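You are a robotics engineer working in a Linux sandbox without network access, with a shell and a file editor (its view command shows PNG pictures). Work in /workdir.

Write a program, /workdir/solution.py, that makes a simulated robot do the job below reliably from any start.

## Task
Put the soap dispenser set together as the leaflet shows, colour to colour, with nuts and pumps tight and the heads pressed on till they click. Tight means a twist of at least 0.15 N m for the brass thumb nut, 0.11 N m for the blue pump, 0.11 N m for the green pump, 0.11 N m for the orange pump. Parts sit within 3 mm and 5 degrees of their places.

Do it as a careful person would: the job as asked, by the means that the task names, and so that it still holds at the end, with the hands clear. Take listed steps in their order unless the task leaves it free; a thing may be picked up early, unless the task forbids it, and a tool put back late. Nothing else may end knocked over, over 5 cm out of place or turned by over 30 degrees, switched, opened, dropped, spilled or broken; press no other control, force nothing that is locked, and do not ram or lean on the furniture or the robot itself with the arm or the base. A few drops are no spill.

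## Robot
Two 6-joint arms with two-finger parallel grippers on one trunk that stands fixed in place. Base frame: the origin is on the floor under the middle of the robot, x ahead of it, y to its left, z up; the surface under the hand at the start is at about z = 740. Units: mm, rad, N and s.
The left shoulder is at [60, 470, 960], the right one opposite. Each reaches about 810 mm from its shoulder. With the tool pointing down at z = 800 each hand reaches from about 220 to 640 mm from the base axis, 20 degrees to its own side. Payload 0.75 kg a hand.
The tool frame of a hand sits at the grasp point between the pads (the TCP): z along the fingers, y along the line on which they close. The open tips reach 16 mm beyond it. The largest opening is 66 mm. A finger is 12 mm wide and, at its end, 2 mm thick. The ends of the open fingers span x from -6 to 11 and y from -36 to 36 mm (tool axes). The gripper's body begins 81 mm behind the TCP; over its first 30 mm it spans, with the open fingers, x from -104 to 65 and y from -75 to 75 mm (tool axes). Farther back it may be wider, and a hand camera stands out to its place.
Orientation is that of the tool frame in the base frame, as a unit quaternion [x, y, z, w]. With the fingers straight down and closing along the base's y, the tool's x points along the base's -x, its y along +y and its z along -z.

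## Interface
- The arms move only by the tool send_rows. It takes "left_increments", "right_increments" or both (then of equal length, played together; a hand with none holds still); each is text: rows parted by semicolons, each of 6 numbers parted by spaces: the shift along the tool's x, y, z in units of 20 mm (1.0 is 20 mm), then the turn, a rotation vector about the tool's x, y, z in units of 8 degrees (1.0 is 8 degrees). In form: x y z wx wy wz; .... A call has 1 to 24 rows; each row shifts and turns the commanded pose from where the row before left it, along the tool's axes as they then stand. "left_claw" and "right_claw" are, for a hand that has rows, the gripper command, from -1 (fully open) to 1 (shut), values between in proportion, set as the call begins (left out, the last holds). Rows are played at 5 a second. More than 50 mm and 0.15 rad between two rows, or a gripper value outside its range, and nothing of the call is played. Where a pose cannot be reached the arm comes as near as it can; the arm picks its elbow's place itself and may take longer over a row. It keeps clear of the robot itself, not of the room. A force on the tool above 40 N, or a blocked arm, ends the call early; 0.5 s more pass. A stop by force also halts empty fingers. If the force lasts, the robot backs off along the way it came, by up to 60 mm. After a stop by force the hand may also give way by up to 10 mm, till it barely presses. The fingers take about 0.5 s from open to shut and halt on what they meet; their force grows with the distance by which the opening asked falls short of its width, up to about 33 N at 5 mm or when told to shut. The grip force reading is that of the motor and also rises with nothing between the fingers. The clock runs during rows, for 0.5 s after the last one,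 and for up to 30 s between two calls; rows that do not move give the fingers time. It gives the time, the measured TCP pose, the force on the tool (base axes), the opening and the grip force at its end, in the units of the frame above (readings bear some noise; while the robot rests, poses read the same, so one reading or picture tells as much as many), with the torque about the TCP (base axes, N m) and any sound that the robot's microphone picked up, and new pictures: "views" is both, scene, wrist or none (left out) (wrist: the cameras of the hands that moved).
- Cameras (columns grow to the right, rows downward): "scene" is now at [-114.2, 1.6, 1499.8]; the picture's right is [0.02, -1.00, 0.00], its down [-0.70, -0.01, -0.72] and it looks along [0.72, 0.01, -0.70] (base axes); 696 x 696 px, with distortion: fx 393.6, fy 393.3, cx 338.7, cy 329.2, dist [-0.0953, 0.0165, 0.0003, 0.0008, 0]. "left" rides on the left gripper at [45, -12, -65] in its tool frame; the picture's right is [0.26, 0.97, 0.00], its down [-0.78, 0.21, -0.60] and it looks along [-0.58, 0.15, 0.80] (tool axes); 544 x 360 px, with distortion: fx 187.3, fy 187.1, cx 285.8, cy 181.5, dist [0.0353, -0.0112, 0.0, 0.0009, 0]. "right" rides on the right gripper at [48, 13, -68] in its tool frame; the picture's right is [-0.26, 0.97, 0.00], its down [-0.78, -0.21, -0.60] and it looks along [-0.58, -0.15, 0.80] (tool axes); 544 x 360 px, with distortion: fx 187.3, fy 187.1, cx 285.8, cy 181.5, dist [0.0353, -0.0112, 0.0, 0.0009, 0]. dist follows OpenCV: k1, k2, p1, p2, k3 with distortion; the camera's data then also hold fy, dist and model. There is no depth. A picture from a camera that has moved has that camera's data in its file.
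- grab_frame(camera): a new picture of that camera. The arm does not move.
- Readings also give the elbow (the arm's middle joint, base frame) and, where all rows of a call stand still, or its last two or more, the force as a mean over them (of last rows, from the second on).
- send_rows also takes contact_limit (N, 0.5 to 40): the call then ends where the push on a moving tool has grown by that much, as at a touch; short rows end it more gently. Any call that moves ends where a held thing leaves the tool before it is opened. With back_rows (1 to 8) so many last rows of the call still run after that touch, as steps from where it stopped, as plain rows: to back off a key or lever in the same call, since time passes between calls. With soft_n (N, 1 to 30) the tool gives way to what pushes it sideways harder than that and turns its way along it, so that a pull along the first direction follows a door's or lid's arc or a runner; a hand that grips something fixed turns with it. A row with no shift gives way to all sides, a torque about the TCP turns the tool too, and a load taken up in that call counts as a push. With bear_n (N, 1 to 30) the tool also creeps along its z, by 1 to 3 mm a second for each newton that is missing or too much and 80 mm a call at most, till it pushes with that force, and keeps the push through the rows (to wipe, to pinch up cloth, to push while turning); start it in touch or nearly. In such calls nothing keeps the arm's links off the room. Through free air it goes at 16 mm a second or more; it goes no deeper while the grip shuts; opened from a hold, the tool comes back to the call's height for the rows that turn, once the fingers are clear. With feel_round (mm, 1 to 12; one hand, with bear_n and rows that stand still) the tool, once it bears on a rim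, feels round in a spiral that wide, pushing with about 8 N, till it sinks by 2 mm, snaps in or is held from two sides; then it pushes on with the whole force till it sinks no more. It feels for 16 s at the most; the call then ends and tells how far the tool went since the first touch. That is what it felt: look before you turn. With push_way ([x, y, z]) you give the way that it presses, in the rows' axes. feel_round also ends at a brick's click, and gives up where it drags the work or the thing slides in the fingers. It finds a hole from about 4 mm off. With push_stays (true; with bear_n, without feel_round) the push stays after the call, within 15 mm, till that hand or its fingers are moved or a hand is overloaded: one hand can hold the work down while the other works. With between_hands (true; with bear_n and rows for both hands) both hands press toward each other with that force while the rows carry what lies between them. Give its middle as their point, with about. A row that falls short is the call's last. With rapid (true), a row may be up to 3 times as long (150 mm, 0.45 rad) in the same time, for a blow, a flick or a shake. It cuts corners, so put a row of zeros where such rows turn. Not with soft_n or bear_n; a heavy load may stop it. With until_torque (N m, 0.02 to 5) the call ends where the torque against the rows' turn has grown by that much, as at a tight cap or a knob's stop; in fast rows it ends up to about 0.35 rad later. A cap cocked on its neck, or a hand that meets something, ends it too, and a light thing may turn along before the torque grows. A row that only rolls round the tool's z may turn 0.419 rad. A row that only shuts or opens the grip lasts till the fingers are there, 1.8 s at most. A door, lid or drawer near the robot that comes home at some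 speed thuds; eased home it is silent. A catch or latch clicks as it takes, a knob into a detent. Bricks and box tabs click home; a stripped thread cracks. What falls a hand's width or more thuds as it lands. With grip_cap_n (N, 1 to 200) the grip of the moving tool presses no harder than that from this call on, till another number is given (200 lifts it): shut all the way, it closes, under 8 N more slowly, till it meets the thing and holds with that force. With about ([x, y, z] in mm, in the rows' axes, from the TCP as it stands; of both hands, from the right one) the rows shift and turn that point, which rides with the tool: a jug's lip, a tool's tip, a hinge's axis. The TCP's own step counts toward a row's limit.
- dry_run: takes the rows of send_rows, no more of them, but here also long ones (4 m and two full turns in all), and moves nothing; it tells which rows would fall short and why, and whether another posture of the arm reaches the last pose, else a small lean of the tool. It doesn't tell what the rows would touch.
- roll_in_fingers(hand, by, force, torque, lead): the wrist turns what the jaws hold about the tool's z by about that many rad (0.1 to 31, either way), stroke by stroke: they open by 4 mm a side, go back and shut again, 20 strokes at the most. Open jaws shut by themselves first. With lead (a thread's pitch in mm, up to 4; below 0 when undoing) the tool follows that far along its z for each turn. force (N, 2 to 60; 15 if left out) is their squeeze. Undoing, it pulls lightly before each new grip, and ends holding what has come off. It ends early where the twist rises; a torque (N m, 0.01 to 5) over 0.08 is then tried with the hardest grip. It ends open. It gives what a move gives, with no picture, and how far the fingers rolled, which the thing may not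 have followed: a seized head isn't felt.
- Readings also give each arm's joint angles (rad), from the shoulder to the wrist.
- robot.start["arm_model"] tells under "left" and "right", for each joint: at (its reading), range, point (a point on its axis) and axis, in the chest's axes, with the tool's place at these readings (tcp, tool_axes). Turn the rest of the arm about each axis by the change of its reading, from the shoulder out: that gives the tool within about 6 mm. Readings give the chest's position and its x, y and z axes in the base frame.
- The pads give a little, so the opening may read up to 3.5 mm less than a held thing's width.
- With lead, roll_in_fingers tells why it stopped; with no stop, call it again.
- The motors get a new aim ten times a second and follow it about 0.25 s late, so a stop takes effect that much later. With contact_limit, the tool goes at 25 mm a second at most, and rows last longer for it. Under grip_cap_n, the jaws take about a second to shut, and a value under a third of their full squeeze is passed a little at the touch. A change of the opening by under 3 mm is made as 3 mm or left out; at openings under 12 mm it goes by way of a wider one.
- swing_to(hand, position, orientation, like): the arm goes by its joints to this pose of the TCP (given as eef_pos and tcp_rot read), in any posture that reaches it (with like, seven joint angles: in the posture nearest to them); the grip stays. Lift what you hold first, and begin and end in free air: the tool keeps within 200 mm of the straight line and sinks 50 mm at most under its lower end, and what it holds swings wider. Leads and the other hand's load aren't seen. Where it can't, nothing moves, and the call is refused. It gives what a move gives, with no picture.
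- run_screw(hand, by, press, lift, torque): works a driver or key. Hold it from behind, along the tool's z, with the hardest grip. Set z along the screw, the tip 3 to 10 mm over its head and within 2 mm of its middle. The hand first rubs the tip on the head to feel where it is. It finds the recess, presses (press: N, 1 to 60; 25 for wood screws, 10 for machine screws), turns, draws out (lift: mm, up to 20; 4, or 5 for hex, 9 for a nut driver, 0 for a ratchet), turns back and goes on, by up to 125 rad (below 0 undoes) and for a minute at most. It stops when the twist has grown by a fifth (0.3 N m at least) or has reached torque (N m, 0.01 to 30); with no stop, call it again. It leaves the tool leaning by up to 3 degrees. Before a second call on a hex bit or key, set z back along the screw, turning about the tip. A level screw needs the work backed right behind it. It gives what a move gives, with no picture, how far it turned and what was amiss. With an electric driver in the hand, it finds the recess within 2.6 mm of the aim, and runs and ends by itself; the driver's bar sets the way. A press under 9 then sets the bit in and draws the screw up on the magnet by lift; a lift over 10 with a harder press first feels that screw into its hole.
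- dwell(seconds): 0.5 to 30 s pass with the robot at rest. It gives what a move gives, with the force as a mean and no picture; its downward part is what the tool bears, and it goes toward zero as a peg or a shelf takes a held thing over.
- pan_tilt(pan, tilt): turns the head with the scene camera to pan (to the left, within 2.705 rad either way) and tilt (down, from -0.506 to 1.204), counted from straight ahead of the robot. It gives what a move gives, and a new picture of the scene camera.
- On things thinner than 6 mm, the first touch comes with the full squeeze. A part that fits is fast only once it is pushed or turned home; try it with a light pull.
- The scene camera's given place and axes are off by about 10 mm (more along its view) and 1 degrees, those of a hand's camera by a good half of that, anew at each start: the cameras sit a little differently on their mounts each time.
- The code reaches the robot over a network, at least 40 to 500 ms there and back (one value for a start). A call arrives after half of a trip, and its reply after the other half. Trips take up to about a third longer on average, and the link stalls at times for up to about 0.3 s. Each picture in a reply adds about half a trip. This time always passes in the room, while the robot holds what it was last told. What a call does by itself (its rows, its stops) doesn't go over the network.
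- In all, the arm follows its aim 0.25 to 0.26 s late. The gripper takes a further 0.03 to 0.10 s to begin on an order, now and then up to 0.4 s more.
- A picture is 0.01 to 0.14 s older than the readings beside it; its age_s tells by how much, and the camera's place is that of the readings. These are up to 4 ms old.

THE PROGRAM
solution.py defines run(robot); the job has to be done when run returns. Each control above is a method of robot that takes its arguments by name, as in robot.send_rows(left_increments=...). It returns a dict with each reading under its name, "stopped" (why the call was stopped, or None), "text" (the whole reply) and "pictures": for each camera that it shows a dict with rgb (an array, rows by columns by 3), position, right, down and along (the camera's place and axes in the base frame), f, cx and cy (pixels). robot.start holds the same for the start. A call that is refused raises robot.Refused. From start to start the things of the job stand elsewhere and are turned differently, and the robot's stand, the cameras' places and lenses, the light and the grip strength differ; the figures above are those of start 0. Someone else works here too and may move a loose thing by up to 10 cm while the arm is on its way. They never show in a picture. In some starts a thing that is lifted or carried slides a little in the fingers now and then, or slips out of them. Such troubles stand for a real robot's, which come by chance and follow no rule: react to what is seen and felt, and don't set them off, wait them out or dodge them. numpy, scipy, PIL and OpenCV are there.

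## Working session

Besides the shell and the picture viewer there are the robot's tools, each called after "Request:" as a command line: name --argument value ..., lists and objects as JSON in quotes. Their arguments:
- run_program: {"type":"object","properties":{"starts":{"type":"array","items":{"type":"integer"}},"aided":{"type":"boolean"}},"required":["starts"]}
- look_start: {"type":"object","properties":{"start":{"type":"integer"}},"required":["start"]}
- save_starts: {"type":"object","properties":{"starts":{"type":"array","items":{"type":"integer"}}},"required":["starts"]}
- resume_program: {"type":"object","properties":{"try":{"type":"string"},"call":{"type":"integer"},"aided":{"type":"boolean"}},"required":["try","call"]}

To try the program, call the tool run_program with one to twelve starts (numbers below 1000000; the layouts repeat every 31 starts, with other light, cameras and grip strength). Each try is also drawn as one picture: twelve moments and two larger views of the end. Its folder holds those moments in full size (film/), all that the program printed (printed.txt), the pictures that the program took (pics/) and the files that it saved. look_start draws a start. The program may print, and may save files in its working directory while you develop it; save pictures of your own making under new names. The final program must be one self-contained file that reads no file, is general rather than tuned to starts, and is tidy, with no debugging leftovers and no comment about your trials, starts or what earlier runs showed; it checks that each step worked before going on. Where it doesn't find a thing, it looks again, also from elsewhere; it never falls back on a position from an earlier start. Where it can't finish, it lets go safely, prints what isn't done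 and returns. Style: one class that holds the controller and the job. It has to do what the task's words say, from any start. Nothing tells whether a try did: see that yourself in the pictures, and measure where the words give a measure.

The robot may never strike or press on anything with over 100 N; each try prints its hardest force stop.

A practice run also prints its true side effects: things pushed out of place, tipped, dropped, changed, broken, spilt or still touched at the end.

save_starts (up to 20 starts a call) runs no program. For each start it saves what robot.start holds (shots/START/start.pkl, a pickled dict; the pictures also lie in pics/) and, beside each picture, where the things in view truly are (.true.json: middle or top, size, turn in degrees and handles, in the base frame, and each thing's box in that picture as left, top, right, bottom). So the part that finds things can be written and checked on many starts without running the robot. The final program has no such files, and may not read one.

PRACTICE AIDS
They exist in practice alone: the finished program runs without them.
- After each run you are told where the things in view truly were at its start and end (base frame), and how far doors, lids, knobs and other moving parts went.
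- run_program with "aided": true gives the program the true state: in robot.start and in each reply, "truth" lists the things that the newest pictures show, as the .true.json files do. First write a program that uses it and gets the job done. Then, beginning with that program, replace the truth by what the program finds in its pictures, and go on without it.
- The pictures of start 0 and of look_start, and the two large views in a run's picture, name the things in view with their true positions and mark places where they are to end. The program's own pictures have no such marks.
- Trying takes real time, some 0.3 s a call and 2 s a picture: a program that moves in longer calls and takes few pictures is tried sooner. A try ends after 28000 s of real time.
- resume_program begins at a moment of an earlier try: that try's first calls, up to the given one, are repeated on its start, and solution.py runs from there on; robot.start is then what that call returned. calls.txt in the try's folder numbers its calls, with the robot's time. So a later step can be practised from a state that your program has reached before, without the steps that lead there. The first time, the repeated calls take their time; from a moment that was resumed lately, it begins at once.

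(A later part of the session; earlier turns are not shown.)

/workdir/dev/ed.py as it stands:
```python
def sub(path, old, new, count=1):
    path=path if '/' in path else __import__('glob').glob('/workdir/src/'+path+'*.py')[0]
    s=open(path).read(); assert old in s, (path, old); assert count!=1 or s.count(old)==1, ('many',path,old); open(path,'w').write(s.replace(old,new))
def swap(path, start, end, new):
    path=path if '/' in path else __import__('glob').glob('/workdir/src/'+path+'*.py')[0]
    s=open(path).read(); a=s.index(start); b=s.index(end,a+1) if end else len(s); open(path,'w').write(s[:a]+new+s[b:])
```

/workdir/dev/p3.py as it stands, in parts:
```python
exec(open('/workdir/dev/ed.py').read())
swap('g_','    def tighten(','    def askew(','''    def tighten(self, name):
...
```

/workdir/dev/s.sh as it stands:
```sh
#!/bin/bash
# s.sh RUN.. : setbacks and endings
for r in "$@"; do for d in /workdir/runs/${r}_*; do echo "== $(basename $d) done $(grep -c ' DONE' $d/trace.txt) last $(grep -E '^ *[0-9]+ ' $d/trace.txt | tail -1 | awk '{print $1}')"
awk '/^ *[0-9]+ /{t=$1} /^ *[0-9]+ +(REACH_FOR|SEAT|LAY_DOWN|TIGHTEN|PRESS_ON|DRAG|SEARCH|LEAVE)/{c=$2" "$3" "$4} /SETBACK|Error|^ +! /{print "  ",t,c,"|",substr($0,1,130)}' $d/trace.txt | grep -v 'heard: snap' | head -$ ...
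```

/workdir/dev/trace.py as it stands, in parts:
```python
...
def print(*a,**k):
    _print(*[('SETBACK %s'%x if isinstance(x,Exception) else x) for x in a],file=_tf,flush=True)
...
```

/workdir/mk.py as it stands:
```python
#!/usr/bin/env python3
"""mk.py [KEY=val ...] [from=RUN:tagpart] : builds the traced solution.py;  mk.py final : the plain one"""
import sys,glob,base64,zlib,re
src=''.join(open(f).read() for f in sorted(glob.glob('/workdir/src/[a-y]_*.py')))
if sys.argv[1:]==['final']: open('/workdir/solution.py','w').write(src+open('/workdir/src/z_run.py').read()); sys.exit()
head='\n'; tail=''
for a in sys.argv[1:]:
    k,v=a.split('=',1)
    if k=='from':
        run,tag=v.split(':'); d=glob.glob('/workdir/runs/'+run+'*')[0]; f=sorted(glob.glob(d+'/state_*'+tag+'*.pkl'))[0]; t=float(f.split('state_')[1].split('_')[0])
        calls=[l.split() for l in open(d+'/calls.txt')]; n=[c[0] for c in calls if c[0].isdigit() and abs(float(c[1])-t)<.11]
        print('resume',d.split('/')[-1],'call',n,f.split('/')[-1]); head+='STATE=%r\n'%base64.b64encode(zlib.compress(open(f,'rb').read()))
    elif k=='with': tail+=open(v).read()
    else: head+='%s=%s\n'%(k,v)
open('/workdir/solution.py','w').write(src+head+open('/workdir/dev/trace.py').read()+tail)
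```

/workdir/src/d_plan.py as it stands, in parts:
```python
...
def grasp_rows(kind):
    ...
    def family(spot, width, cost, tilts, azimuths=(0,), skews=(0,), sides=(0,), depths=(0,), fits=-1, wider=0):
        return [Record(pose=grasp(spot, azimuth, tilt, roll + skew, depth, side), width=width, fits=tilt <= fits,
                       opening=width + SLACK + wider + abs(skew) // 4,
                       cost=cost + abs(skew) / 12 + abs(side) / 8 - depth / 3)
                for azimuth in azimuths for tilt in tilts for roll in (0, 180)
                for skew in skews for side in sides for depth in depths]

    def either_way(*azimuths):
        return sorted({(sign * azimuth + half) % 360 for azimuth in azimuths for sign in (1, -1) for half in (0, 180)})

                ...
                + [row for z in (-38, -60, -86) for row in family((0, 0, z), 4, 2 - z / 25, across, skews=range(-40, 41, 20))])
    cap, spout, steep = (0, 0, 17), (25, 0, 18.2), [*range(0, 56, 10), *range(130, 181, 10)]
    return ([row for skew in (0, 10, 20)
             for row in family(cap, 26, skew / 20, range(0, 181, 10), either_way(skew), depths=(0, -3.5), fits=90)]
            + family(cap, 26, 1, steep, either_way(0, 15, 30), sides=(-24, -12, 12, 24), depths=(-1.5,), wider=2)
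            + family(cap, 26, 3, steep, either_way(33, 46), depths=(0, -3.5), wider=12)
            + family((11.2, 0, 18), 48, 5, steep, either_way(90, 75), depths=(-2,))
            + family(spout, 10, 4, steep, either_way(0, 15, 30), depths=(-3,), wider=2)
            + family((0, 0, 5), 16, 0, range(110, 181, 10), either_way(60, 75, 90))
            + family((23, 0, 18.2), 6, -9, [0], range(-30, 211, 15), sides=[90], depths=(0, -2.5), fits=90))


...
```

```bash
cd /workdir && export OMP_NUM_THREADS=1 OPENBLAS_NUM_THREADS=1 && python - <<'E'
exec(open('dev/ed.py').read())
sub('d','family((0, 0, 5), 16, 0, range(110, 181, 10), either_way(60, 75, 90))','family((0, 0, 5), 16, 0, [*range(110, 150, 5), *range(150, 181, 10)], either_way(60, 75, 90))')
E
./mk.py TRIES=6 with=dev/x7.py
nohup nice -n 19 python dev/t47.py 1 $(seq 0 30) > /tmp/t47_1.txt 2>&1 &
```

```text
(no output)
```

Request:
run_program --starts '[135,152,153,124,77,70]' --aided true

```text
start 135: the program ran to its end; ended at 3228 s after 1693 calls; force stops 3, the hardest at 40 N; side effects: none; picture: runs/064_start135/film.png
truly, at the start (base frame, mm): neck bar middle [353.0, 41.0, 759.0], turned -74.0 degrees; blue dispenser bottle middle [576.0, 190.0, 800.0], turned 151.0 degrees; green dispenser bottle middle [622.0, -24.0, 800.0], turned -19.0 degrees; orange dispenser bottle middle [458.0, 353.0, 800.0], turned 14.0 degrees; brass thumb nut middle [392.0, 288.0, 748.0], turned -172.0 degrees; brass thumb nut middle [484.0, 171.0, 748.0], turned 85.0 degrees; blue pump middle [454.0, -372.0, 754.0], turned 89.0 degrees; blue pump head middle [310.0, -246.0, 751.0], turned -100.0 degrees; green pump middle [487.0, -444.0, 754.0], turned -180.0 degrees; green pump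 head middle [633.0, -284.0, 751.0], turned -139.0 degrees; orange pump middle [681.0, -159.0, 754.0], turned -63.0 degrees; orange pump head middle [620.0, -368.0, 751.0], turned -47.0 degrees; bar rest middle [353.0, 41.0, 748.0], turned -74.0 degrees; dispenser stand middle [518.0, -50.0, 803.0], turned -90.0 degrees; peg board middle [398.0, -360.0, 752.0], turned -90.0 degrees; pump holder middle [538.0, -370.0, 794.0], turned -90.0 degrees
truly, at the end (base frame, mm): neck bar middle [354.0, 40.0, 759.0], turned -74.0 degrees; blue dispenser bottle middle [520.0, 35.0, 810.0], turned 89.0 degrees; green dispenser bottle middle [520.0, -50.0, 810.0], turned 91.0 degrees; orange dispenser bottle middle [520.0, -135.0, 810.0], turned 91.0 degrees; brass thumb nut middle [392.0, 288.0, 748.0], turned -172.0 degrees; brass thumb nut middle [484.0, 171.0, 748.0], turned 85.0 degrees; blue pump middle [454.0, -372.0, 754.0], turned 89.0 degrees; blue pump head middle [310.0, -246.0, 751.0], turned -100.0 degrees; green pump middle [487.0, -444.0, 754.0], turned -180.0 degrees; green pump head middle [633.0, -284.0, 751.0], turned -139.0 degrees; orange pump middle [681.0, -159.0, 754.0], turned -63.0 degrees; dispenser stand middle [519.0, -49.0, 803.0], turned -90.0 degrees; bar rest middle [355.0, 41.0, 748.0], turned -73.0 degrees; peg board middle [398.0, -360.0, 752.0], turned -90.0 degrees; pump holder middle [538.0, -370.0, 794.0], turned -90.0 degrees; leaflet middle [824.0, -61.0, 873.0], turned -95.0 degrees

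start 152: the program ran to its end; ended at 1520 s after 670 calls; force stops 0; side effects: ds bar is still touched; picture: runs/064_start152/film.png
truly, at the start (base frame, mm): neck bar middle [363.0, 26.0, 759.0], turned -97.0 degrees; blue dispenser bottle middle [539.0, 343.0, 800.0], turned 14.0 degrees; green dispenser bottle middle [362.0, 246.0, 800.0], turned -50.0 degrees; orange dispenser bottle middle [565.0, 251.0, 800.0], turned -140.0 degrees; brass thumb nut middle [602.0, 418.0, 748.0], turned -145.0 degrees; brass thumb nut middle [621.0, 357.0, 748.0], turned -22.0 degrees; blue pump middle [521.0, -393.0, 754.0], turned -9.0 degrees; blue pump head middle [236.0, -197.0, 751.0], turned -167.0 degrees; green pump middle [552.0, 47.0, 754.0], turned -125.0 degrees; green pump head middle [429.0, -427.0, 751.0], turned -156.0 degrees; orange pump middle [314.0, -317.0, 755.0], turned 13.0 degrees; orange pump head middle [437.0, -350.0, 751.0], turned -93.0 degrees; peg board middle [386.0, -325.0, 752.0], turned -80.0 degrees; pump holder middle [525.0, -312.0, 794.0], turned -80.0 degrees; dispenser stand middle [468.0, 0.0, 803.0], turned -90.0 degrees; bar rest middle [363.0, 26.0, 748.0], turned -97.0 degrees
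truly, at the end (base frame, mm): neck bar middle [465.0, 5.0, 871.0], turned -93.0 degrees; blue dispenser bottle middle [469.0, 87.0, 810.0], turned -89.0 degrees; green dispenser bottle middle [469.0, 1.0, 809.0], turned -90.0 degrees; orange dispenser bottle middle [469.0, -83.0, 810.0], turned -90.0 degrees; brass thumb nut middle [602.0, 418.0, 748.0], turned -145.0 degrees; brass thumb nut middle [621.0, 357.0, 748.0], turned -22.0 degrees; blue pump middle [521.0, -393.0, 754.0], turned -9.0 degrees; blue pump head middle [236.0, -197.0, 751.0], turned -167.0 degrees; green pump middle [552.0, 47.0, 754.0], turned -125.0 degrees; green pump head middle [429.0, -427.0, 751.0], turned -156.0 degrees; orange pump middle [314.0, -317.0, 755.0], turned 13.0 degrees; orange pump head middle [437.0, -350.0, 751.0], turned -93.0 degrees; dispenser stand middle [469.0, 1.0, 803.0], turned -90.0 degrees; bar rest middle [364.0, 28.0, 748.0], turned -97.0 degrees; leaflet middle [763.0, 47.0, 873.0], turned -85.0 degrees; pump holder middle [525.0, -312.0, 794.0], turned -80.0 degrees

start 153: the program ran to its end; ended at 1131 s after 555 calls; force stops 0; side effects: ds bar is still touched; ds green is still touched; picture: runs/064_start153/film.png
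truly, at the start (base frame, mm): neck bar middle [286.0, 48.0, 759.0], turned -83.0 degrees; blue dispenser bottle middle [488.0, 226.0, 800.0], turned 37.0 degrees; green dispenser bottle middle [325.0, 275.0, 800.0], turned 78.0 degrees; orange dispenser bottle middle [377.0, 437.0, 800.0], turned 128.0 degrees; brass thumb nut middle [378.0, 64.0, 748.0], turned -110.0 degrees; brass thumb nut middle [539.0, 373.0, 748.0], turned 127.0 degrees; blue pump middle [459.0, -509.0, 754.0], turned 148.0 degrees; blue pump head middle [275.0, -301.0, 751.0], turned 12.0 degrees; green pump middle [571.0, 32.0, 754.0], turned -88.0 degrees; green pump head middle [385.0, -123.0, 751.0], turned -72.0 degrees; orange pump middle [577.0, -329.0, 754.0], turned 3.0 degrees; orange pump head middle [570.0, -114.0, 751.0], turned 133.0 degrees; peg board middle [348.0, -310.0, 752.0], turned -90.0 degrees; dispenser stand middle [468.0, 0.0, 803.0], turned -90.0 degrees; bar rest middle [286.0, 48.0, 748.0], turned -83.0 degrees; pump holder middle [454.0, -365.0, 794.0], turned -101.0 degrees
truly, at the end (base frame, mm): neck bar middle [481.0, 4.0, 872.0], turned -90.0 degrees; blue dispenser bottle middle [468.0, 86.0, 810.0], turned 89.0 degrees; green dispenser bottle middle [470.0, 1.0, 810.0], turned 90.0 degrees; orange dispenser bottle middle [468.0, -84.0, 810.0], turned -91.0 degrees; brass thumb nut middle [378.0, 64.0, 748.0], turned -110.0 degrees; brass thumb nut middle [539.0, 373.0, 748.0], turned 127.0 degrees; blue pump middle [459.0, -509.0, 754.0], turned 148.0 degrees; blue pump head middle [275.0, -301.0, 751.0], turned 12.0 degrees; green pump middle [571.0, 32.0, 754.0], turned -88.0 degrees; green pump head middle [385.0, -123.0, 751.0], turned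 -72.0 degrees; orange pump middle [577.0, -329.0, 754.0], turned 3.0 degrees; orange pump head middle [570.0, -114.0, 751.0], turned 133.0 degrees; dispenser stand middle [468.0, 0.0, 803.0], turned -90.0 degrees; bar rest middle [286.0, 47.0, 748.0], turned -83.0 degrees; leaflet middle [761.0, -12.0, 873.0], turned -75.0 degrees; peg board middle [348.0, -310.0, 752.0], turned -90.0 degrees

start 124: the program ran to its end; ended at 1211 s after 566 calls; force stops 2, the hardest at 40 N; side effects: ds bar is still touched; picture: runs/064_start124/film.png
truly, at the start (base frame, mm): neck bar middle [389.0, 44.0, 759.0], turned -93.0 degrees; blue dispenser bottle middle [539.0, 517.0, 800.0], turned 118.0 degrees; green dispenser bottle middle [376.0, 280.0, 800.0], turned -103.0 degrees; orange dispenser bottle middle [583.0, 302.0, 800.0], turned 9.0 degrees; brass thumb nut middle [737.0, 486.0, 748.0], turned -136.0 degrees; brass thumb nut middle [388.0, 457.0, 748.0], turned 48.0 degrees; blue pump middle [567.0, -433.0, 754.0], turned -52.0 degrees; blue pump head middle [356.0, -324.0, 751.0], turned -108.0 degrees; green pump middle [696.0, -386.0, 754.0], turned 108.0 degrees; green pump head middle [579.0, -231.0, 751.0], turned -28.0 degrees; orange pump middle [716.0, -273.0, 754.0], turned 82.0 degrees; orange pump head middle [485.0, 55.0, 751.0], turned 49.0 degrees; bar rest middle [389.0, 44.0, 748.0], turned -93.0 degrees; dispenser stand middle [568.0, 50.0, 803.0], turned -90.0 degrees; peg board middle [521.0, -258.0, 752.0], turned -102.0 degrees
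truly, at the end (base frame, mm): neck bar middle [566.0, 51.0, 860.0], turned -91.0 degrees; blue dispenser bottle middle [569.0, 134.0, 810.0], turned 90.0 degrees; green dispenser bottle middle [568.0, 49.0, 810.0], turned -91.0 degrees; orange dispenser bottle middle [568.0, -35.0, 810.0], turned -90.0 degrees; brass thumb nut middle [388.0, 457.0, 748.0], turned 48.0 degrees; blue pump middle [567.0, -433.0, 754.0], turned -52.0 degrees; blue pump head middle [356.0, -324.0, 751.0], turned -108.0 degrees; green pump middle [696.0, -386.0, 754.0], turned 108.0 degrees; green pump head middle [579.0, -231.0, 751.0], turned -28.0 degrees; orange pump middle [716.0, -273.0, 754.0], turned 82.0 degrees; orange pump head middle [485.0, 55.0, 751.0], turned 49.0 degrees; dispenser stand middle [568.0, 49.0, 803.0], turned -90.0 degrees; bar rest middle [389.0, 44.0, 748.0], turned -93.0 degrees; leaflet middle [853.0, 173.0, 873.0], turned -83.0 degrees; peg board middle [521.0, -258.0, 752.0], turned -102.0 degrees; pump holder middle [656.0, -296.0, 794.0], turned -102.0 degrees

start 77: the program ran to its end; ended at 2729 s after 1149 calls; force stops 0; side effects: ds bar is still touched; picture: runs/064_start77/film.png
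truly, at the start (base frame, mm): neck bar middle [371.0, 129.0, 759.0], turned -87.0 degrees; blue dispenser bottle middle [567.0, 206.0, 800.0], turned -117.0 degrees; green dispenser bottle middle [377.0, 349.0, 800.0], turned 180.0 degrees; orange dispenser bottle middle [342.0, 453.0, 800.0], turned 110.0 degrees; brass thumb nut middle [258.0, 246.0, 748.0], turned -154.0 degrees; brass thumb nut middle [296.0, 382.0, 748.0], turned -180.0 degrees; blue pump middle [535.0, -369.0, 754.0], turned -65.0 degrees; blue pump head middle [275.0, -191.0, 751.0], turned 17.0 degrees; green pump middle [568.0, -88.0, 754.0], turned 139.0 degrees; green pump head middle [324.0, -355.0, 751.0], turned 73.0 degrees; orange pump middle [561.0, 60.0, 754.0], turned 133.0 degrees; orange pump head middle [427.0, -236.0, 763.0], turned 0.0 degrees; bar rest middle [371.0, 129.0, 748.0], turned -87.0 degrees; dispenser stand middle [468.0, 50.0, 803.0], turned -90.0 degrees; peg board middle [383.0, -318.0, 752.0], turned -110.0 degrees; pump holder middle [564.0, -281.0, 794.0], turned -71.0 degrees
truly, at the end (base frame, mm): neck bar middle [472.0, 44.0, 915.0], turned 89.0 degrees; blue dispenser bottle middle [470.0, 131.0, 810.0], turned -91.0 degrees; green dispenser bottle middle [470.0, 45.0, 810.0], turned 88.0 degrees; orange dispenser bottle middle [471.0, -40.0, 810.0], turned -91.0 degrees; brass thumb nut middle [258.0, 246.0, 748.0], turned -154.0 degrees; brass thumb nut middle [296.0, 382.0, 748.0], turned -180.0 degrees; blue pump middle [535.0, -369.0, 754.0], turned -65.0 degrees; blue pump head middle [275.0, -191.0, 751.0], turned 17.0 degrees; green pump middle [568.0, -88.0, 754.0], turned 139.0 degrees; green pump head middle [324.0, -355.0, 751.0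], turned 73.0 degrees; orange pump middle [561.0, 60.0, 754.0], turned 133.0 degrees; orange pump head middle [427.0, -236.0, 763.0], turned 0.0 degrees; dispenser stand middle [470.0, 46.0, 803.0], turned -90.0 degrees; bar rest middle [375.0, 126.0, 748.0], turned -87.0 degrees; leaflet middle [797.0, 66.0, 873.0], turned -91.0 degrees; pump holder middle [564.0, -281.0, 794.0], turned -71.0 degrees

start 70: the program ran to its end; ended at 1399 s after 625 calls; force stops 0; side effects: ds bar is still touched; picture: runs/064_start70/film.png
truly, at the start (base frame, mm): neck bar middle [320.0, -66.0, 759.0], turned -88.0 degrees; blue dispenser bottle middle [540.0, 187.0, 800.0], turned -93.0 degrees; green dispenser bottle middle [392.0, 210.0, 800.0], turned 162.0 degrees; orange dispenser bottle middle [576.0, 284.0, 800.0], turned 78.0 degrees; brass thumb nut middle [379.0, 98.0, 748.0], turned 47.0 degrees; brass thumb nut middle [596.0, 46.0, 748.0], turned 101.0 degrees; blue pump middle [612.0, -200.0, 754.0], turned -146.0 degrees; blue pump head middle [299.0, -468.0, 751.0], turned 31.0 degrees; green pump middle [580.0, -267.0, 758.0], turned 51.0 degrees; orange pump middle [454.0, -380.0, 752.0], turned -158.0 degrees; orange pump head middle [551.0, -521.0, 751.0], turned -109.0 degrees; bar rest middle [320.0, -66.0, 748.0], turned -88.0 degrees; dispenser stand middle [518.0, -50.0, 803.0], turned -90.0 degrees; peg board middle [351.0, -351.0, 752.0], turned -106.0 degrees; pump holder middle [538.0, -370.0, 794.0], turned -90.0 degrees
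truly, at the end (base frame, mm): neck bar middle [529.0, -53.0, 874.0], turned -92.0 degrees; blue dispenser bottle middle [518.0, 35.0, 810.0], turned -90.0 degrees; green dispenser bottle middle [519.0, -50.0, 810.0], turned -92.0 degrees; orange dispenser bottle middle [519.0, -135.0, 810.0], turned 89.0 degrees; brass thumb nut middle [379.0, 98.0, 748.0], turned 47.0 degrees; brass thumb nut middle [596.0, 46.0, 748.0], turned 101.0 degrees; blue pump middle [612.0, -200.0, 754.0], turned -146.0 degrees; blue pump head middle [299.0, -468.0, 751.0], turned 31.0 degrees; green pump middle [580.0, -267.0, 758.0], turned 51.0 degrees; orange pump middle [454.0, -380.0, 752.0], turned -158.0 degrees; orange pump head middle [551.0, -521.0, 751.0], turned -109.0 degrees; dispenser stand middle [518.0, -50.0, 803.0], turned -90.0 degrees; bar rest middle [324.0, -65.0, 748.0], turned -89.0 degrees; pump holder middle [538.0, -370.0, 794.0], turned -90.0 degrees; leaflet middle [849.0, -114.0, 873.0], turned -94.0 degrees; peg board middle [351.0, -351.0, 752.0], turned -106.0 degrees
```

```bash
cd /workdir; cat /tmp/t47_1.txt | cut -c1-260; for r in runs/064_*; do echo $r; grep EXP $r/trace.txt | awk '{n[$3]++; if($6<6.5)k[$3]++; else if($6<12) h[$3]++} END{for(v in n) printf "%s %d(+%d)/%d  ", v,k[v],h[v],n[v]; print ""}'; done; N=5 dev/s.sh 064
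```

```text
1 t69 DRAG stand [-5. -6.] -6; lay g pump; lay b head; lay b pump; lay o pump; turn o pump c10 t30 a-113; lay g head; !The set is put together.
0 t74 DRAG holder [ -1. 132.] -0; pick o pump c17 w30; lay o pump; turn right nut c9 t40 a-113; lay b pump; turn b pump c9 t30 a-142; lay g pump; turn g pump c13 t30 a-85; turn o pump c13 t42 a-95; lay b head; DRAG holder [   2. -102.] -0; DRAG holder [  1. -2
2 t50 pick b pump c18 w8; lay b pump; lay o pump; !The set is put together.
3 t59 lay right nut; pick b pump c15 w8; lay b pump; turn g pump c10 t36 a-113; lay o pump; lay b head; lay g head; !The set is put together.
4 t71 DRAG holder [-75.  -0.] 1; lay b pump; DRAG holder [  0. -36.] -35; pick g pump c38 w12; lay g pump; pick o head c20 w26; lay o head; turn right nut c11 t40 a-95; lay g pump; turn o pump c10 t30 a-142; DRAG holder [67. 31.] 30; !The set is put together.
5 t93 pick g pump c15 w12; lay g pump; lay b pump; lay o pump; lay b head; !The set is put together.
6 t158 lay right nut; pick b pump c15 w30; lay b pump; turn g pump c9 t36 a-123; lay b head; !The set is put together.
7 t141 lay o pump; lay b pump; pick g pump c16 w30; lay g pump; !The set is put together.
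9 t33 lay g pump; lay b pump; pick o pump c16 w8; lay o pump; !The set is put together.
8 t79 DRAG stand [-7. -1.] 6; pick right nut c16 w24; lay right nut; lay b pump; turn b pump c10 t30 a-113; lay g head; DRAG holder [-10.  17.] 38; lay g pump; turn g pump c10 t30 a-113; lay o pump; DRAG holder [  7. -16.] -38; !The set is put together.
10 t43 lay g pump; !The set is put together.
11 t72 lay g bottle; lay right nut; lay b pump; turn b pump c11 t30 a-123; lay g pump; turn g pump c10 t36 a-132; pick o pump c15 w4; lay o pump; lay g head; !The set is put together.
12 t60 DRAG holder [-16.  -9.] 1; lay g pump; lay o pump; lay b pump; turn o pump c10 t30 a-142; lay b head; pick g head c17 w16; lay g head; !The set is put together.
14 t44 pick right nut c18 w24; lay right nut; lay o pump; lay b head; !The set is put together.
13 t84 lay right nut; DRAG holder [46. 79.] -0; lay b pump; turn right nut c10 t35 a-123; lay g pump; turn o pump c12 t36 a-76; lay b head; lay g head; DRAG holder [-48. -82.] -1; !The set is put together.
15 t40 lay g pump; lay o pump; !The set is put together.
17 t28 pick o head c15 w26; lay o head; pick b pump c17 w4; lay b pump; turn g pump c10 t36 a-132; !The set is put together.
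16 t48 lay right nut; lay o bottle; lay b pump; turn b pump c9 t36 a-142; !The set is put together.
18 t34 lay g pump; lay b pump; turn o pump c10 t30 a-132; !The set is put together.
20 t39 lay right nut; lay b pump; turn b pump c10 t36 a-113; lay g pump; turn g pump c10 t36 a-123; !The set is put together.
19 t57 lay right nut; turn right nut c9 t30 a-123; lay b pump; lay o pump; !The set is put together.
22 t55 lay right nut; lay b pump; pick o pump c18 w4; lay o pump; turn o pump c10 t36 a-123; lay b head; !The set is put together.
21 t61 pick g pump c17 w4; lay g pump; lay b pump; DRAG holder [ 51. -86.] 17; pick o pump c22 w8; lay o pump; turn right nut c11 t40 a-113; lay b head; pick g head c16 w48; lay g head; DRAG holder [-42.  78.] -15; !The set is put together.
24 t72 lay o pump; turn right nut c9 t35 a-123; lay b pump; lay g pump; lay g head; !The set is put together.
23 t88 pick g pump c19 w4; lay g pump; turn g pump c10 t36 a-123; lay o pump; lay g head; !The set is put together.
25 t36 lay b head; lay b pump; turn g pump c10 t30 a-123; pick o pump c17 w4; lay o pump; turn o pump c10 t36 a-132; !The set is put together.
26 t40 lay b pump; turn g pump c10 t36 a-123; lay b head; !The set is put together.
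27 t48 lay b pump; lay g pump; turn g pump c11 t30 a-123; pick o pump c15 w30; lay o pump; turn o pump c10 t36 a-132; lay b head; !The set is put together.
28 t37 pick g pump c16 w8; lay g pump; turn g pump c10 t30 a-132; !The set is put together.
29 t47 lay g pump; turn g pump c10 t36 a-113; lay o pump; lay o head; !The set is put together.
30 t68 lay o head; lay right nut; lay g pump; !The set is put together.
runs/064_start124
A 5(+5)/14  B 2(+6)/15  C 0(+10)/14  D 7(+4)/14  E 6(+7)/15  
runs/064_start135
A 9(+6)/42  B 7(+9)/41  C 0(+18)/43  D 4(+21)/43  E 8(+21)/41  
runs/064_start152
A 3(+5)/24  B 4(+4)/24  C 0(+9)/24  D 2(+17)/24  E 1(+18)/24  
runs/064_start153
A 0(+5)/15  B 0(+6)/16  C 0(+2)/15  D 3(+6)/15  E 1(+5)/15  
runs/064_start70
A 1(+3)/17  B 2(+2)/17  C 0(+3)/16  D 3(+1)/15  E 1(+5)/17  
runs/064_start77
A 23(+8)/41  B 14(+14)/41  C 10(+25)/40  D 11(+21)/38  E 16(+21)/40  
== 064_start124 done 3 last 1210
   486 SEAT neck bar | SETBACK the stand isn't as it was
   629 SEAT neck bar | SETBACK the neck bar isn't held well enough
== 064_start135 done 3 last 3228
   307 SEAT orange bottle | SETBACK the orange bottle doesn't go in
   788 SEAT neck bar | SETBACK the neck bar isn't held well enough
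   1208 SEAT neck bar | SETBACK the neck bar has slipped in the fingers
   1516 SEAT neck bar | SETBACK the neck bar has slipped in the fingers
   2017 SEAT neck bar | SETBACK the neck bar has slipped in the fingers
== 064_start152 done 3 last 1520
   556 SEAT neck bar | SETBACK the neck bar isn't held well enough
   941 SEAT neck bar | SETBACK the neck bar has slipped in the fingers
== 064_start153 done 3 last 1131
   410 SEAT neck bar | SETBACK the neck bar isn't held well enough
   592 SEAT neck bar | SETBACK the neck bar has slipped in the fingers
== 064_start70 done 3 last 1398
   537 SEAT neck bar | SETBACK the neck bar isn't held well enough
   730 SEAT neck bar | SETBACK the neck bar has slipped in the fingers
   839 REACH_FOR neck bar | SETBACK the right arm stopped: stopped in row 5 (right hand): the held thing left the tool; the commanded pose is now the measured
== 064_start77 done 3 last 2727
   723 SEAT neck bar | SETBACK the neck bar has slipped in the fingers
   913 SEAT neck bar | SETBACK the neck bar isn't held well enough
   1450 SEAT neck bar | SETBACK the neck bar has slipped in the fingers
   1712 SEARCH neck bar | SETBACK the neck bar can't be brought to its place
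   1839 SEAT neck bar | SETBACK the neck bar has slipped in the fingers
```

```bash
cd /workdir && grep -v refit runs/064_start153/trace.txt | awk '/SEAT neck bar/{f=1} f' | head -64 | cut -c1-110; echo; grep -v refit runs/064_start124/trace.txt | awk '/SEAT neck bar/{f=1} f' | head -44 | cut -c1-110
```

```text
 354 SEAT neck bar right c1 w42 tilt30 e1.03
 357  grip 0.38/0.1 gap 41.4 d [ 0.1  0.  -0.1] [-0.  0.  0.] err [ 0.8 -0.9 -0.3] l0/1
 357  PEEK right stand
 360   grip 0.39/0.1 gap 41.4 d [ 0.  0. -0.] [-0.  0. -0.] err [ 1.4 -0.9 -0.6] l1/1
 365  grip 0.42/0.1 gap 41.4 d [-0.1 -0.   0.1] [ 0. -0. -0.] err [ 0.9 -0.8 -0.2] l0/0
 370  EXP A 3.6 4.9 22.4 0.2 1.0 -0.8 -2.2 12.4 468.0 0.0
 377  EXP E 1.7 0.3 6.7 0.2 1.0 15.6 14.1 -4.8 468.0 0.0
 379  grip 0.44/0.1 gap 41.4 d [ 0.   0.  -0.3] [-0.  3. -0.] err [ 1.5 -1.1 -0.7] l2/2
 386  EXP D 0.1 0.3 6.2 0.2 1.0 15.4 13.8 -4.9 468.0 0.0
 391  EXP C 3.8 5.8 22.3 0.2 1.0 13.1 10.7 3.5 468.0 0.0
 394  grip 0.23/-0.1 gap 41.4 d [0. 0. 0.] [0. 0. 0.] err [ 1.4 -0.2 -0.6] l1/1
 401  EXP B 4.4 4.5 22.7 0.2 1.0 2.0 -0.3 14.8 468.0 0.0
 408  EXP B 0.9 0.3 8.2 -0.5 -0.7 1.4 2.0 2.4 468.0 0.0
 410  grip 0.20/-0.0 gap 41.4 d [0. 0. 0.] [0. 0. 0.] err [1.  0.5 0.6] l1/2
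SETBACK the neck bar isn't held well enough
 412 RECOVER neck bar
 414  SEARCH stand
 436   found stand [ 1.6 -0.9 -0.4] l0/0
 436 LAY_DOWN right right c10 w42 tilt33 e1.54
 444  grip 0.90/0.2 gap 41.4 d [ 1.  -0.   0.7] [0. 3. 0.] err [ 0.9  0.3 -0. ] l2/2
 452  SEARCH neck bar
 488   found neck bar [1.2 0.1 0.7] l0/0
 488 REACH_FOR neck bar left c4 w42 tilt27 e1.92
 504 grip 0.67/0.1 gap 41.4 d [-0.4  0.1  0.2] [ 0.  0. -0.] err [ 1.4 -0.6  0.5] l0/0
 507 grip 0.67/0.2 gap 41.4 d [-0.1  0.   0.2] [-0. -0.  0.] err [1.7 0.3 0.3] l1/1
 507 SEAT neck bar left c2 w42 tilt27 e0.95
 511  grip 0.78/0.1 gap 41.4 d [-0.  0. -0.] [ 0.  0. -0.] err [ 1.5 -0.6 -0.3] l0/0
 511  PEEK left stand
 514   grip 0.80/0.2 gap 41.4 d [ 0.1 -0.  -0. ] [-0.  0.  0.] err [ 1.8 -1.  -0.7] l1/1
 518  grip 0.75/0.2 gap 41.4 d [ 0.  -0.1 -0.1] [ 0.  0. -0.] err [ 1.3 -0.3 -0.5] l0/0
 524  EXP D -0.3 0.2 5.6 -1.5 -0.5 -6.5 6.0 -1.8 468.0 0.0
 531  EXP E -0.2 -0.1 4.8 -1.5 -0.5 2.3 -1.7 0.2 468.0 0.0
 533  grip 0.78/0.2 gap 41.4 d [ 0.3 -0.1 -0.5] [-0. -1. -1.] err [ 1.4 -0.7  0. ] l2/3
 538  EXP C 1.1 -1.7 18.6 -1.5 -0.5 15.0 -12.7 0.6 468.0 0.0
 546  EXP B 0.4 -4.6 21.1 -1.5 -0.5 -2.4 2.5 11.9 468.0 0.0
 548  grip 0.77/0.2 gap 41.4 d [-0.5  0.2  0.2] [0. 1. 1.] err [ 1.5 -0.9 -0.5] l1/1
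 553  EXP A 0.2 -2.9 18.4 -1.5 -0.5 -5.7 7.7 12.7 468.0 0.0
 560  EXP D 3.2 -1.3 10.0 1.1 0.4 -0.8 1.2 2.0 468.0 0.0
 562  grip 0.77/0.1 gap 41.4 d [ 0.   0.  -0.3] [-0.  4.  0.] err [ 1.7 -0.4 -0.2] l4/4
 570  EXP E 4.1 -1.6 9.9 1.1 0.4 -10.7 9.5 0.5 468.0 0.0
 575  EXP C 3.0 -0.5 9.7 1.1 0.4 15.0 -11.7 -3.5 468.0 0.0
 577  grip 0.76/0.1 gap 41.4 d [-0.2 -0.  -0.1] [ 0.  4. -0.] err [ 2.3 -0.1 -0.1] l4/4
 584  EXP B 2.4 -2.1 14.0 1.1 0.4 0.3 0.6 8.8 468.0 0.0
 590  EXP A 2.5 -2.3 13.9 1.1 0.4 -0.8 0.8 9.0 468.0 0.0
 592  grip 0.58/-0.0 gap 41.4 d [ 1.  -0.8 -2.6] [2. 5. 1.] err [0.7 1.1 1. ] l5/6
SETBACK the neck bar has slipped in the fingers
 594 RECOVER neck bar
 596  SEARCH stand
 617   found stand [ 1.2 -1.1 -0.7] l0/0
 617 LAY_DOWN left left c8 w42 tilt40 e2.06
 626  grip 0.43/0.2 gap 41.4 d [0.9 0.2 0.5] [0. 1. 1.] err [0.1 3.5 3.6] l1/2
 633  SEARCH neck bar
 666   found neck bar [ 1.2 -0.4  0.6] l0/0
 666 REACH_FOR neck bar right c3 w42 tilt36 e1.60
 679 grip 0.78/0.5 gap 41.4 d [-0.  -0.  -0.4] [-0.  0.  0.] err [ 1.5  1.2 -0.9] l0/0
 682 grip 0.73/0.5 gap 41.4 d [0. 0. 0.] [-0. -0.  0.] err [ 1.3  1.7 -0.6] l0/1
 682 SEAT neck bar right c4 w42 tilt36 e1.14
 685  grip 0.33/0.5 gap 41.4 d [-0.1 -0.1  0.2] [0. 0. 0.] err [ 0.8  0.1 -0.4] l0/1
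 685  PEEK right stand
 688   grip 0.29/0.5 gap 41.4 d [0. 0. 0.] [0. 0. 0.] err [ 1.2  0.3 -1.1] l0/1
 693  grip 0.34/0.5 gap 41.4 d [ 0.1  0.  -0.2] [-0. -0. -0.] err [ 1.7 -0.1 -0.7] l0/1
 698  EXP D 1.4 0.6 6.0 0.2 0.2 14.2 12.0 -4.9 468.0 0.0
 704  EXP C 1.8 0.6 11.6 0.2 0.2 9.7 8.1 -4.7 468.0 0.0
 706  grip 0.32/0.5 gap 41.4 d [-0.  -0.   0.2] [0. 0. 0.] err [ 1.   0.3 -0.6] l1/1

 476 SEAT neck bar left c4 w42 tilt36 e0.65
 480  grip 0.88/0.5 gap 41.4 d [ 0.1 -0.4 -0.4] [-0.  0. -0.] err [-1.7 -0.9  0. ] l1/1
 480  PEEK left stand
 484   grip 0.82/0.4 gap 41.4 d [-0.1  0.1  0.2] [ 0. -0.  0.] err [-1.8 -1.5  0.5] l1/1
SETBACK the stand isn't as it was
 486 RECOVER neck bar
 488  SEARCH stand
 518   found stand [-2.  -1.2 -0.6] l0/0
 518 SEAT neck bar left c7 w42 tilt36 e0.63
 527  grip 0.85/0.2 gap 41.4 d [ 0.3 -0.  -0.5] [ 0. -0. -0.] err [-1.4 -0.1  0.8] l1/1
 527  PEEK left stand
 530   grip 0.88/0.3 gap 41.4 d [-0.4  0.3  0.7] [-0. -0.  0.] err [-1.8 -1.5  0.5] l1/1
 535  grip 0.90/0.4 gap 41.4 d [ 0.2 -0.6 -0.8] [ 0.  0. -0.] err [-2.1 -0.8  0.2] l1/1
 542  EXP B 3.1 -5.4 20.5 -0.4 -1.3 8.7 -3.0 11.7 568.0 50.0
 548  EXP A 3.3 -6.4 21.8 -0.4 -1.3 -12.6 7.5 10.6 568.0 50.0
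 550  grip 0.81/0.2 gap 41.4 d [-0.4  0.5  0.2] [0. 2. 0.] err [-1.8 -1.   0.2] l2/1
 556  EXP E 0.4 -1.6 6.9 -0.4 -1.3 -15.6 10.2 -0.6 568.0 50.0
 562  EXP C 1.1 -1.8 8.0 -0.4 -1.3 22.2 -12.3 -4.2 568.0 50.0
 564  grip 0.84/-0.3 gap 41.4 d [ 2.6 -1.1 -4.2] [ 1.  2. -1.] err [-2.3  2.5  1.9] l1/1
 572  EXP D 2.5 -8.2 23.8 -0.4 -1.3 -13.0 8.1 7.5 568.0 50.0
 577  EXP A 3.8 -6.0 22.8 -0.3 -0.3 3.3 -2.2 11.1 568.0 50.0
 580  grip 0.84/-0.7 gap 41.4 d [ 0.1  0.1 -0.3] [ 0.  2. -0.] err [-2.6  3.6  1.9] l2/2
 587  EXP D 2.4 -5.9 23.2 -0.3 -0.3 -9.9 6.1 7.2 568.0 50.0
 595  EXP B 3.4 -6.4 22.0 -0.3 -0.3 8.9 -4.3 11.4 568.0 50.0
 597  grip 0.78/-0.6 gap 41.4 d [ 0.8  0.5 -1.4] [ 1.  1. -1.] err [-2.1  4.3  1.5] l1/1
 603  EXP E 2.7 -7.1 23.1 -0.3 -0.3 -13.2 7.7 6.9 568.0 50.0
 609  EXP C 2.3 -7.5 23.4 -0.3 -0.3 16.6 -9.6 1.3 568.0 50.0
 611  grip 0.72/-0.8 gap 41.4 d [-1.  -0.   0.2] [-0.  1.  0.] err [-1.4  3.4  0.8] l1/1
 619  EXP E 6.2 -5.5 22.6 1.3 0.2 -14.2 8.3 6.5 568.0 50.0
 626  EXP B 5.7 -4.3 22.2 1.3 0.2 1.5 -0.6 9.0 568.0 50.0
 629  grip 0.72/-0.7 gap 41.4 d [-1.9  0.1 -2.5] [ 6.  1. -6.] err [-1.4  3.9  3.5] l7/1
SETBACK the neck bar isn't held well enough
 631 RECOVER neck bar
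 633  SEARCH stand
 661   found stand [-1.9 -1.2 -0.5] l0/0
 661 LAY_DOWN left
 670  grip 0.30/-0.7 gap 41.4 d [0.7 3.6 2.2] [-2.  1. -2.] err [2.5 1.8 2. ] l15/10
 678  SEARCH neck bar
 715   found neck bar [-1.5 -0.6 -0.6] l0/0
 715 REACH_FOR neck bar left c8 w42 tilt45 e1.74
 734 grip 0.54/0.2 gap 41.6 d [-0.5  0.3  0.4] [ 0. -0. -0.] err [-1.2 -1.   0.4] l1/0
 737 grip 0.84/0.5 gap 41.6 d [-0.   0.   0.2] [-0.  0.  0.] err [-1.1 -1.6  0.2] l1/0
 737 SEAT neck bar left c8 w42 tilt45 e0.89
 741  grip 0.68/-0.0 gap 41.6 d [-0.5 -0.1 -0.2] [ 0. -0. -0.] err [-2.  -1.7  0.9] l0/1
```

```bash
cd /workdir && cat runs/064_*/trace.txt | grep EXP | python -c "
import sys,numpy as np
R=[l.split() for l in sys.stdin]
b=[-5,4,5,6,7,8,9,10,11,13,15,17,19,21,30]
print(b)
for v in 'ABCDE':
    z=np.array([float(r[5]) for r in R if r[2]==v]); print(v,np.histogram(z,b)[0])
"; for r in 152 70 135; do grep -v refit runs/064_start$r/trace.txt | awk '/SEAT neck bar/{f=1} f' | head -32 | cut -c1-100; done
```

```text
[-5, 4, 5, 6, 7, 8, 9, 10, 11, 13, 15, 17, 19, 21, 30]
A [ 3 11 20 10  3  5 12  7  4 12  5 20 23 18]
B [ 3  8 12 11  8 13 10  2  4 10  5 20 24 24]
C [ 0  0  2 18 18 12 12  7 16  7  6 11  9 34]
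D [ 2  4 10 21 34 12 10  5  2  7  4  6 11 21]
E [ 2  7 13 29 20 18 10  7  4  5  6  8  5 18]
 364 SEAT neck bar right c1 w42 tilt33 e1.01
 367  grip 0.39/0.1 gap 41.4 d [-0.  0. -0.] [-0.  0.  0.] err [ 4.7  8.7 -0.9] l0/1
 367  PEEK right stand
 370   grip 0.46/0.1 gap 41.4 d [-0.  0. -0.] [ 0. -0. -0.] err [4.8 8.9 0. ] l0/1
 374  grip 0.41/0.2 gap 41.4 d [-0.   0.1 -0. ] [-0. -0. -0.] err [ 4.2  7.6 -0.9] l0/1
 381  EXP B 3.3 5.1 21.0 -0.3 2.0 2.7 0.5 11.5 468.0 0.0
 388  EXP E 3.1 3.3 18.0 -0.3 2.0 14.7 12.6 -0.4 468.0 0.0
 391  grip 0.35/0.3 gap 41.4 d [-0.2 -0.  -0.3] [-0.  2.  0.] err [ 4.1  8.7 -0.5] l1/0
 397  EXP D 3.7 5.1 22.1 -0.3 2.0 13.9 11.9 -0.2 468.0 0.0
 402  EXP C 3.6 4.4 21.9 -0.3 2.0 8.6 7.4 1.8 468.0 0.0
 404  grip 0.19/-0.3 gap 41.4 d [-0. -0. -0.] [0. 0. 0.] err [ 4.8  8.6 -0.8] l1/1
 410  EXP A 4.1 3.0 19.5 -0.3 2.0 0.6 -0.4 10.6 468.0 0.0
 417  EXP B 6.0 -0.2 19.1 0.6 -0.1 -1.4 -4.0 13.1 468.0 0.0
 420  grip 0.37/0.2 gap 41.4 d [-0.5  0.2 -0.9] [-0.  1. -0.] err [ 4.1  8.2 -0.9] l1/0
 425  EXP C 3.5 2.0 18.4 0.6 -0.1 14.2 11.5 0.6 468.0 0.0
 432  EXP D -0.0 -0.3 8.3 0.6 -0.1 14.5 13.9 -5.4 468.0 0.0
 434  grip 0.17/-0.4 gap 41.4 d [0. 0. 0.] [0. 0. 0.] err [ 4.4  8.8 -1.1] l1/0
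 439  EXP A 3.4 -0.5 11.1 0.6 -0.1 0.9 0.0 4.9 468.0 0.0
 447  EXP E 3.6 -0.3 9.9 0.6 -0.1 14.6 13.2 -4.7 468.0 0.0
 449  grip 0.43/0.1 gap 41.4 d [ 0.2 -0.  -0.4] [ 0. -2.  0.] err [ 4.   8.2 -1. ] l3/4
 456  EXP D 0.8 -0.4 8.5 -0.4 -0.3 15.4 14.0 -4.6 468.0 0.0
 461  EXP A 4.5 2.3 19.9 -0.4 -0.3 6.1 4.4 12.1 468.0 0.0
 464  grip 0.35/0.2 gap 41.4 d [-0.1 -0.3  0.3] [-0.  1. -0.] err [ 4.8  8.3 -1.2] l1/0
 469  EXP C 1.4 0.2 13.6 -0.4 -0.3 3.8 2.9 -4.7 468.0 0.0
 476  EXP E 0.8 -0.9 9.4 -0.4 -0.3 14.5 13.6 -4.4 468.0 0.0
 478  grip 0.44/0.1 gap 41.4 d [ 0.1  0.2 -0.5] [ 0. -2.  0.] err [ 4.5  7.8 -0.1] l3/4
 486  EXP B 2.1 2.3 18.6 -0.4 -0.3 1.2 -0.2 13.1 468.0 0.0
 491  EXP A 3.2 -0.0 18.1 0.4 -0.2 -6.4 -8.1 13.3 468.0 0.0
 494  grip 0.36/0.3 gap 41.4 d [-0.  -0.2  0.3] [-0.  2. -0.] err [ 4.5  8.9 -0.8] l1/0
 501  EXP B -0.4 -0.8 3.2 0.4 -0.2 -6.4 -5.2 2.8 468.0 0.0
 508  EXP D 1.9 0.4 7.1 0.4 -0.2 14.0 10.5 -4.3 468.0 0.0
 510  grip 0.36/0.3 gap 41.4 d [-0.  -0.  -0.1] [ 0.  1. -0.] err [ 4.4  8.7 -0.6] l1/1
 415 SEAT neck bar right c2 w42 tilt36 e0.97
 420  grip 0.41/0.0 gap 41.5 d [ 0. -0.  0.] [-0.  0.  0.] err [ 5.2 10.6  0.8] l0/0
 420  PEEK right stand
 423   grip 0.39/0.1 gap 41.5 d [ 0.1  0.  -0.1] [-0.  0.  0.] err [ 6.5 11.8  1.2] l1/1
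 428  grip 0.44/0.1 gap 41.5 d [-0.1 -0.   0.1] [-0. -0. -0.] err [ 4.6 10.9  0.4] l0/0
 434  EXP D 1.3 -1.3 8.2 -0.8 -1.5 13.6 9.4 -4.0 518.0 -50.0
 440  EXP A -0.4 -1.2 5.2 -0.8 -1.5 1.2 1.0 2.2 518.0 -50.0
 443  grip 0.42/0.0 gap 41.5 d [ 0.1 -0.  -0.1] [-0.  0. -0.] err [ 4.6 10.1  0.9] l1/1
 448  EXP C 0.1 -2.2 9.3 -0.8 -1.5 15.3 8.2 -4.2 518.0 -50.0
 456  EXP B -1.1 -1.6 5.3 -0.8 -1.5 -2.6 -1.6 1.6 518.0 -50.0
 459  grip 0.42/0.1 gap 41.5 d [-0. -0.  0.] [-0. -0. -0.] err [ 5.  10.3  1. ] l1/1
 465  EXP E -0.8 -1.9 6.7 -0.8 -1.5 17.9 11.2 -5.8 518.0 -50.0
 471  EXP C 1.3 2.2 22.9 -1.4 -0.9 14.8 9.2 2.1 518.0 -50.0
 473  grip 0.43/0.0 gap 41.5 d [ 0.   0.  -0.3] [ 0.  2. -0.] err [ 5.2 10.3  0.3] l1/1
 481  EXP D -1.4 -2.0 5.6 -1.4 -0.9 16.9 10.3 -6.1 518.0 -50.0
 486  EXP A 1.8 0.6 19.6 -1.4 -0.9 -2.1 -3.6 12.1 518.0 -50.0
 489  grip 0.41/0.1 gap 41.5 d [-0.1 -0.  -0. ] [-0.  1. -0.] err [ 4.4 10.1  0.5] l1/1
 495  EXP E -0.3 -1.5 5.6 -1.4 -0.9 17.9 9.5 -6.4 518.0 -50.0
 503  EXP B -0.9 -1.9 5.5 -1.4 -0.9 -1.2 -2.4 2.4 518.0 -50.0
 506  grip 0.40/0.1 gap 41.5 d [-0.  -0.  -0.1] [-0.  0. -0.] err [ 4.3 10.3  0.6] l1/1
 511  EXP A 3.0 2.8 22.4 -0.4 -0.3 1.0 -0.9 12.9 518.0 -50.0
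 516  EXP C 2.4 2.1 21.6 -0.4 -0.3 14.7 9.0 2.1 518.0 -50.0
 519  grip 0.21/-0.1 gap 41.5 d [-0.  0.  0.] [0. 0. 0.] err [ 4.5 10.4 -0.4] l1/2
 527  EXP B 4.6 3.5 21.7 -0.4 -0.3 5.0 2.6 12.6 518.0 -50.0
 534  EXP E 4.0 0.7 18.2 -0.4 -0.3 15.2 10.2 0.1 518.0 -50.0
 537  grip 0.29/-0.1 gap 41.5 d [-0.  0.  0.] [0. 0. 0.] err [ 4.7 10.6 -0.9] l1/1
SETBACK the neck bar isn't held well enough
 539 RECOVER neck bar
 541  SEARCH stand
 570   found stand [ 4.4 10.2  0.3] l0/0
 570 LAY_DOWN right right c11 w42 tilt39 e1.94
 579  grip 0.84/-0.3 gap 41.5 d [-0.1  0.1 -1.6] [-0.  1.  0.] err [5.  5.8 1.4] l1/1
 549 SEAT neck bar right c1 w42 tilt33 e1.01
 551  grip 0.37/0.0 gap 41.4 d [-0.  -0.   0.1] [ 0.  0. -0.] err [2.  1.5 0.2] l1/1
 551  PEEK right stand
 554   grip 0.35/0.0 gap 41.4 d [-0. -0. -0.] [-0.  0.  0.] err [1.5 1.1 0.4] l1/1
 558  grip 0.40/0.0 gap 41.4 d [-0.   0.   0.1] [ 0.  0. -0.] err [1.8 1.  0.6] l0/1
 563  EXP C 0.2 0.1 9.7 -0.1 0.0 15.7 10.1 -5.4 518.0 -50.0
 570  EXP D -0.0 0.7 7.0 -0.1 0.0 18.0 10.8 -5.6 518.0 -50.0
 572  grip 0.39/0.0 gap 41.4 d [-0. -0.  0.] [-0. -0. -0.] err [1.4 0.7 0.1] l0/1
 578  EXP E 0.8 0.6 7.7 -0.1 0.0 17.4 11.4 -5.4 518.0 -50.0
 585  EXP B 0.0 0.0 6.5 -0.1 0.0 -1.2 -2.6 1.4 518.0 -50.0
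 587  grip 0.39/0.0 gap 41.4 d [ 0.1 -0.  -0.1] [-0.  0. -0.] err [1.5 1.6 0.1] l1/1
 592  EXP A 3.2 1.1 18.6 -0.1 0.0 -9.3 -7.5 12.0 518.0 -50.0
 599  EXP B 1.1 3.4 18.3 0.3 0.9 -7.2 -6.5 10.3 518.0 -50.0
 602  grip 0.39/0.0 gap 41.4 d [-0.1  0.  -0.2] [0. 1. 0.] err [ 2.1  1.4 -0. ] l1/1
 607  EXP A 4.4 4.4 21.2 0.3 0.9 1.6 -0.4 12.0 518.0 -50.0
 614  EXP E 1.6 0.8 6.7 0.3 0.9 16.4 11.1 -5.3 518.0 -50.0
 616  grip 0.44/0.0 gap 41.4 d [-0.  -0.  -0.2] [-1.  3.  0.] err [2.  0.9 0.1] l2/2
 622  EXP D 4.6 3.7 18.8 0.3 0.9 15.4 9.9 -1.1 518.0 -50.0
 628  EXP C 3.1 3.8 18.5 0.3 0.9 13.8 8.2 0.7 518.0 -50.0
 630  grip 0.41/0.0 gap 41.4 d [-0.1  0.  -0.1] [0. 1. 0.] err [ 2.   1.2 -0.1] l1/1
 635  EXP A 1.1 0.2 10.1 -0.3 -0.2 -3.4 -2.6 3.3 518.0 -50.0
 640  EXP C 0.6 0.5 11.2 -0.3 -0.2 15.5 9.0 -4.4 518.0 -50.0
 642  grip 0.40/0.0 gap 41.4 d [-0. -0.  0.] [ 0. -3. -0.] err [ 2.1  1.7 -0.3] l3/3
 649  EXP D 0.8 0.8 7.7 -0.3 -0.2 16.7 11.2 -5.8 518.0 -50.0
 655  EXP E 0.5 1.2 7.3 -0.3 -0.2 17.4 9.8 -5.1 518.0 -50.0
 658  grip 0.39/0.0 gap 41.4 d [ 0.1  0.  -0.1] [-0.  1. -0.] err [1.9 1.5 0.2] l1/1
 665  EXP B 0.4 1.6 18.2 -0.3 -0.2 -13.5 -11.1 12.5 518.0 -50.0
 671  EXP D 1.1 1.0 7.3 0.9 -0.6 16.3 9.5 -6.6 518.0 -50.0
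 674  grip 0.40/0.0 gap 41.4 d [ 0.   0.  -0.1] [-0.  1. -0.] err [ 2.1  1.1 -0.2] l1/1
 680  EXP B 3.6 4.7 21.3 0.9 -0.6 -1.6 -3.1 10.9 518.0 -50.0
 686  EXP A 2.1 2.7 18.3 0.9 -0.6 -6.1 -6.4 10.3 518.0 -50.0
 688  grip 0.38/0.0 gap 41.4 d [-0.1  0.  -0. ] [0. 1. 0.] err [ 2.   1.2 -0.1] l1/1
```

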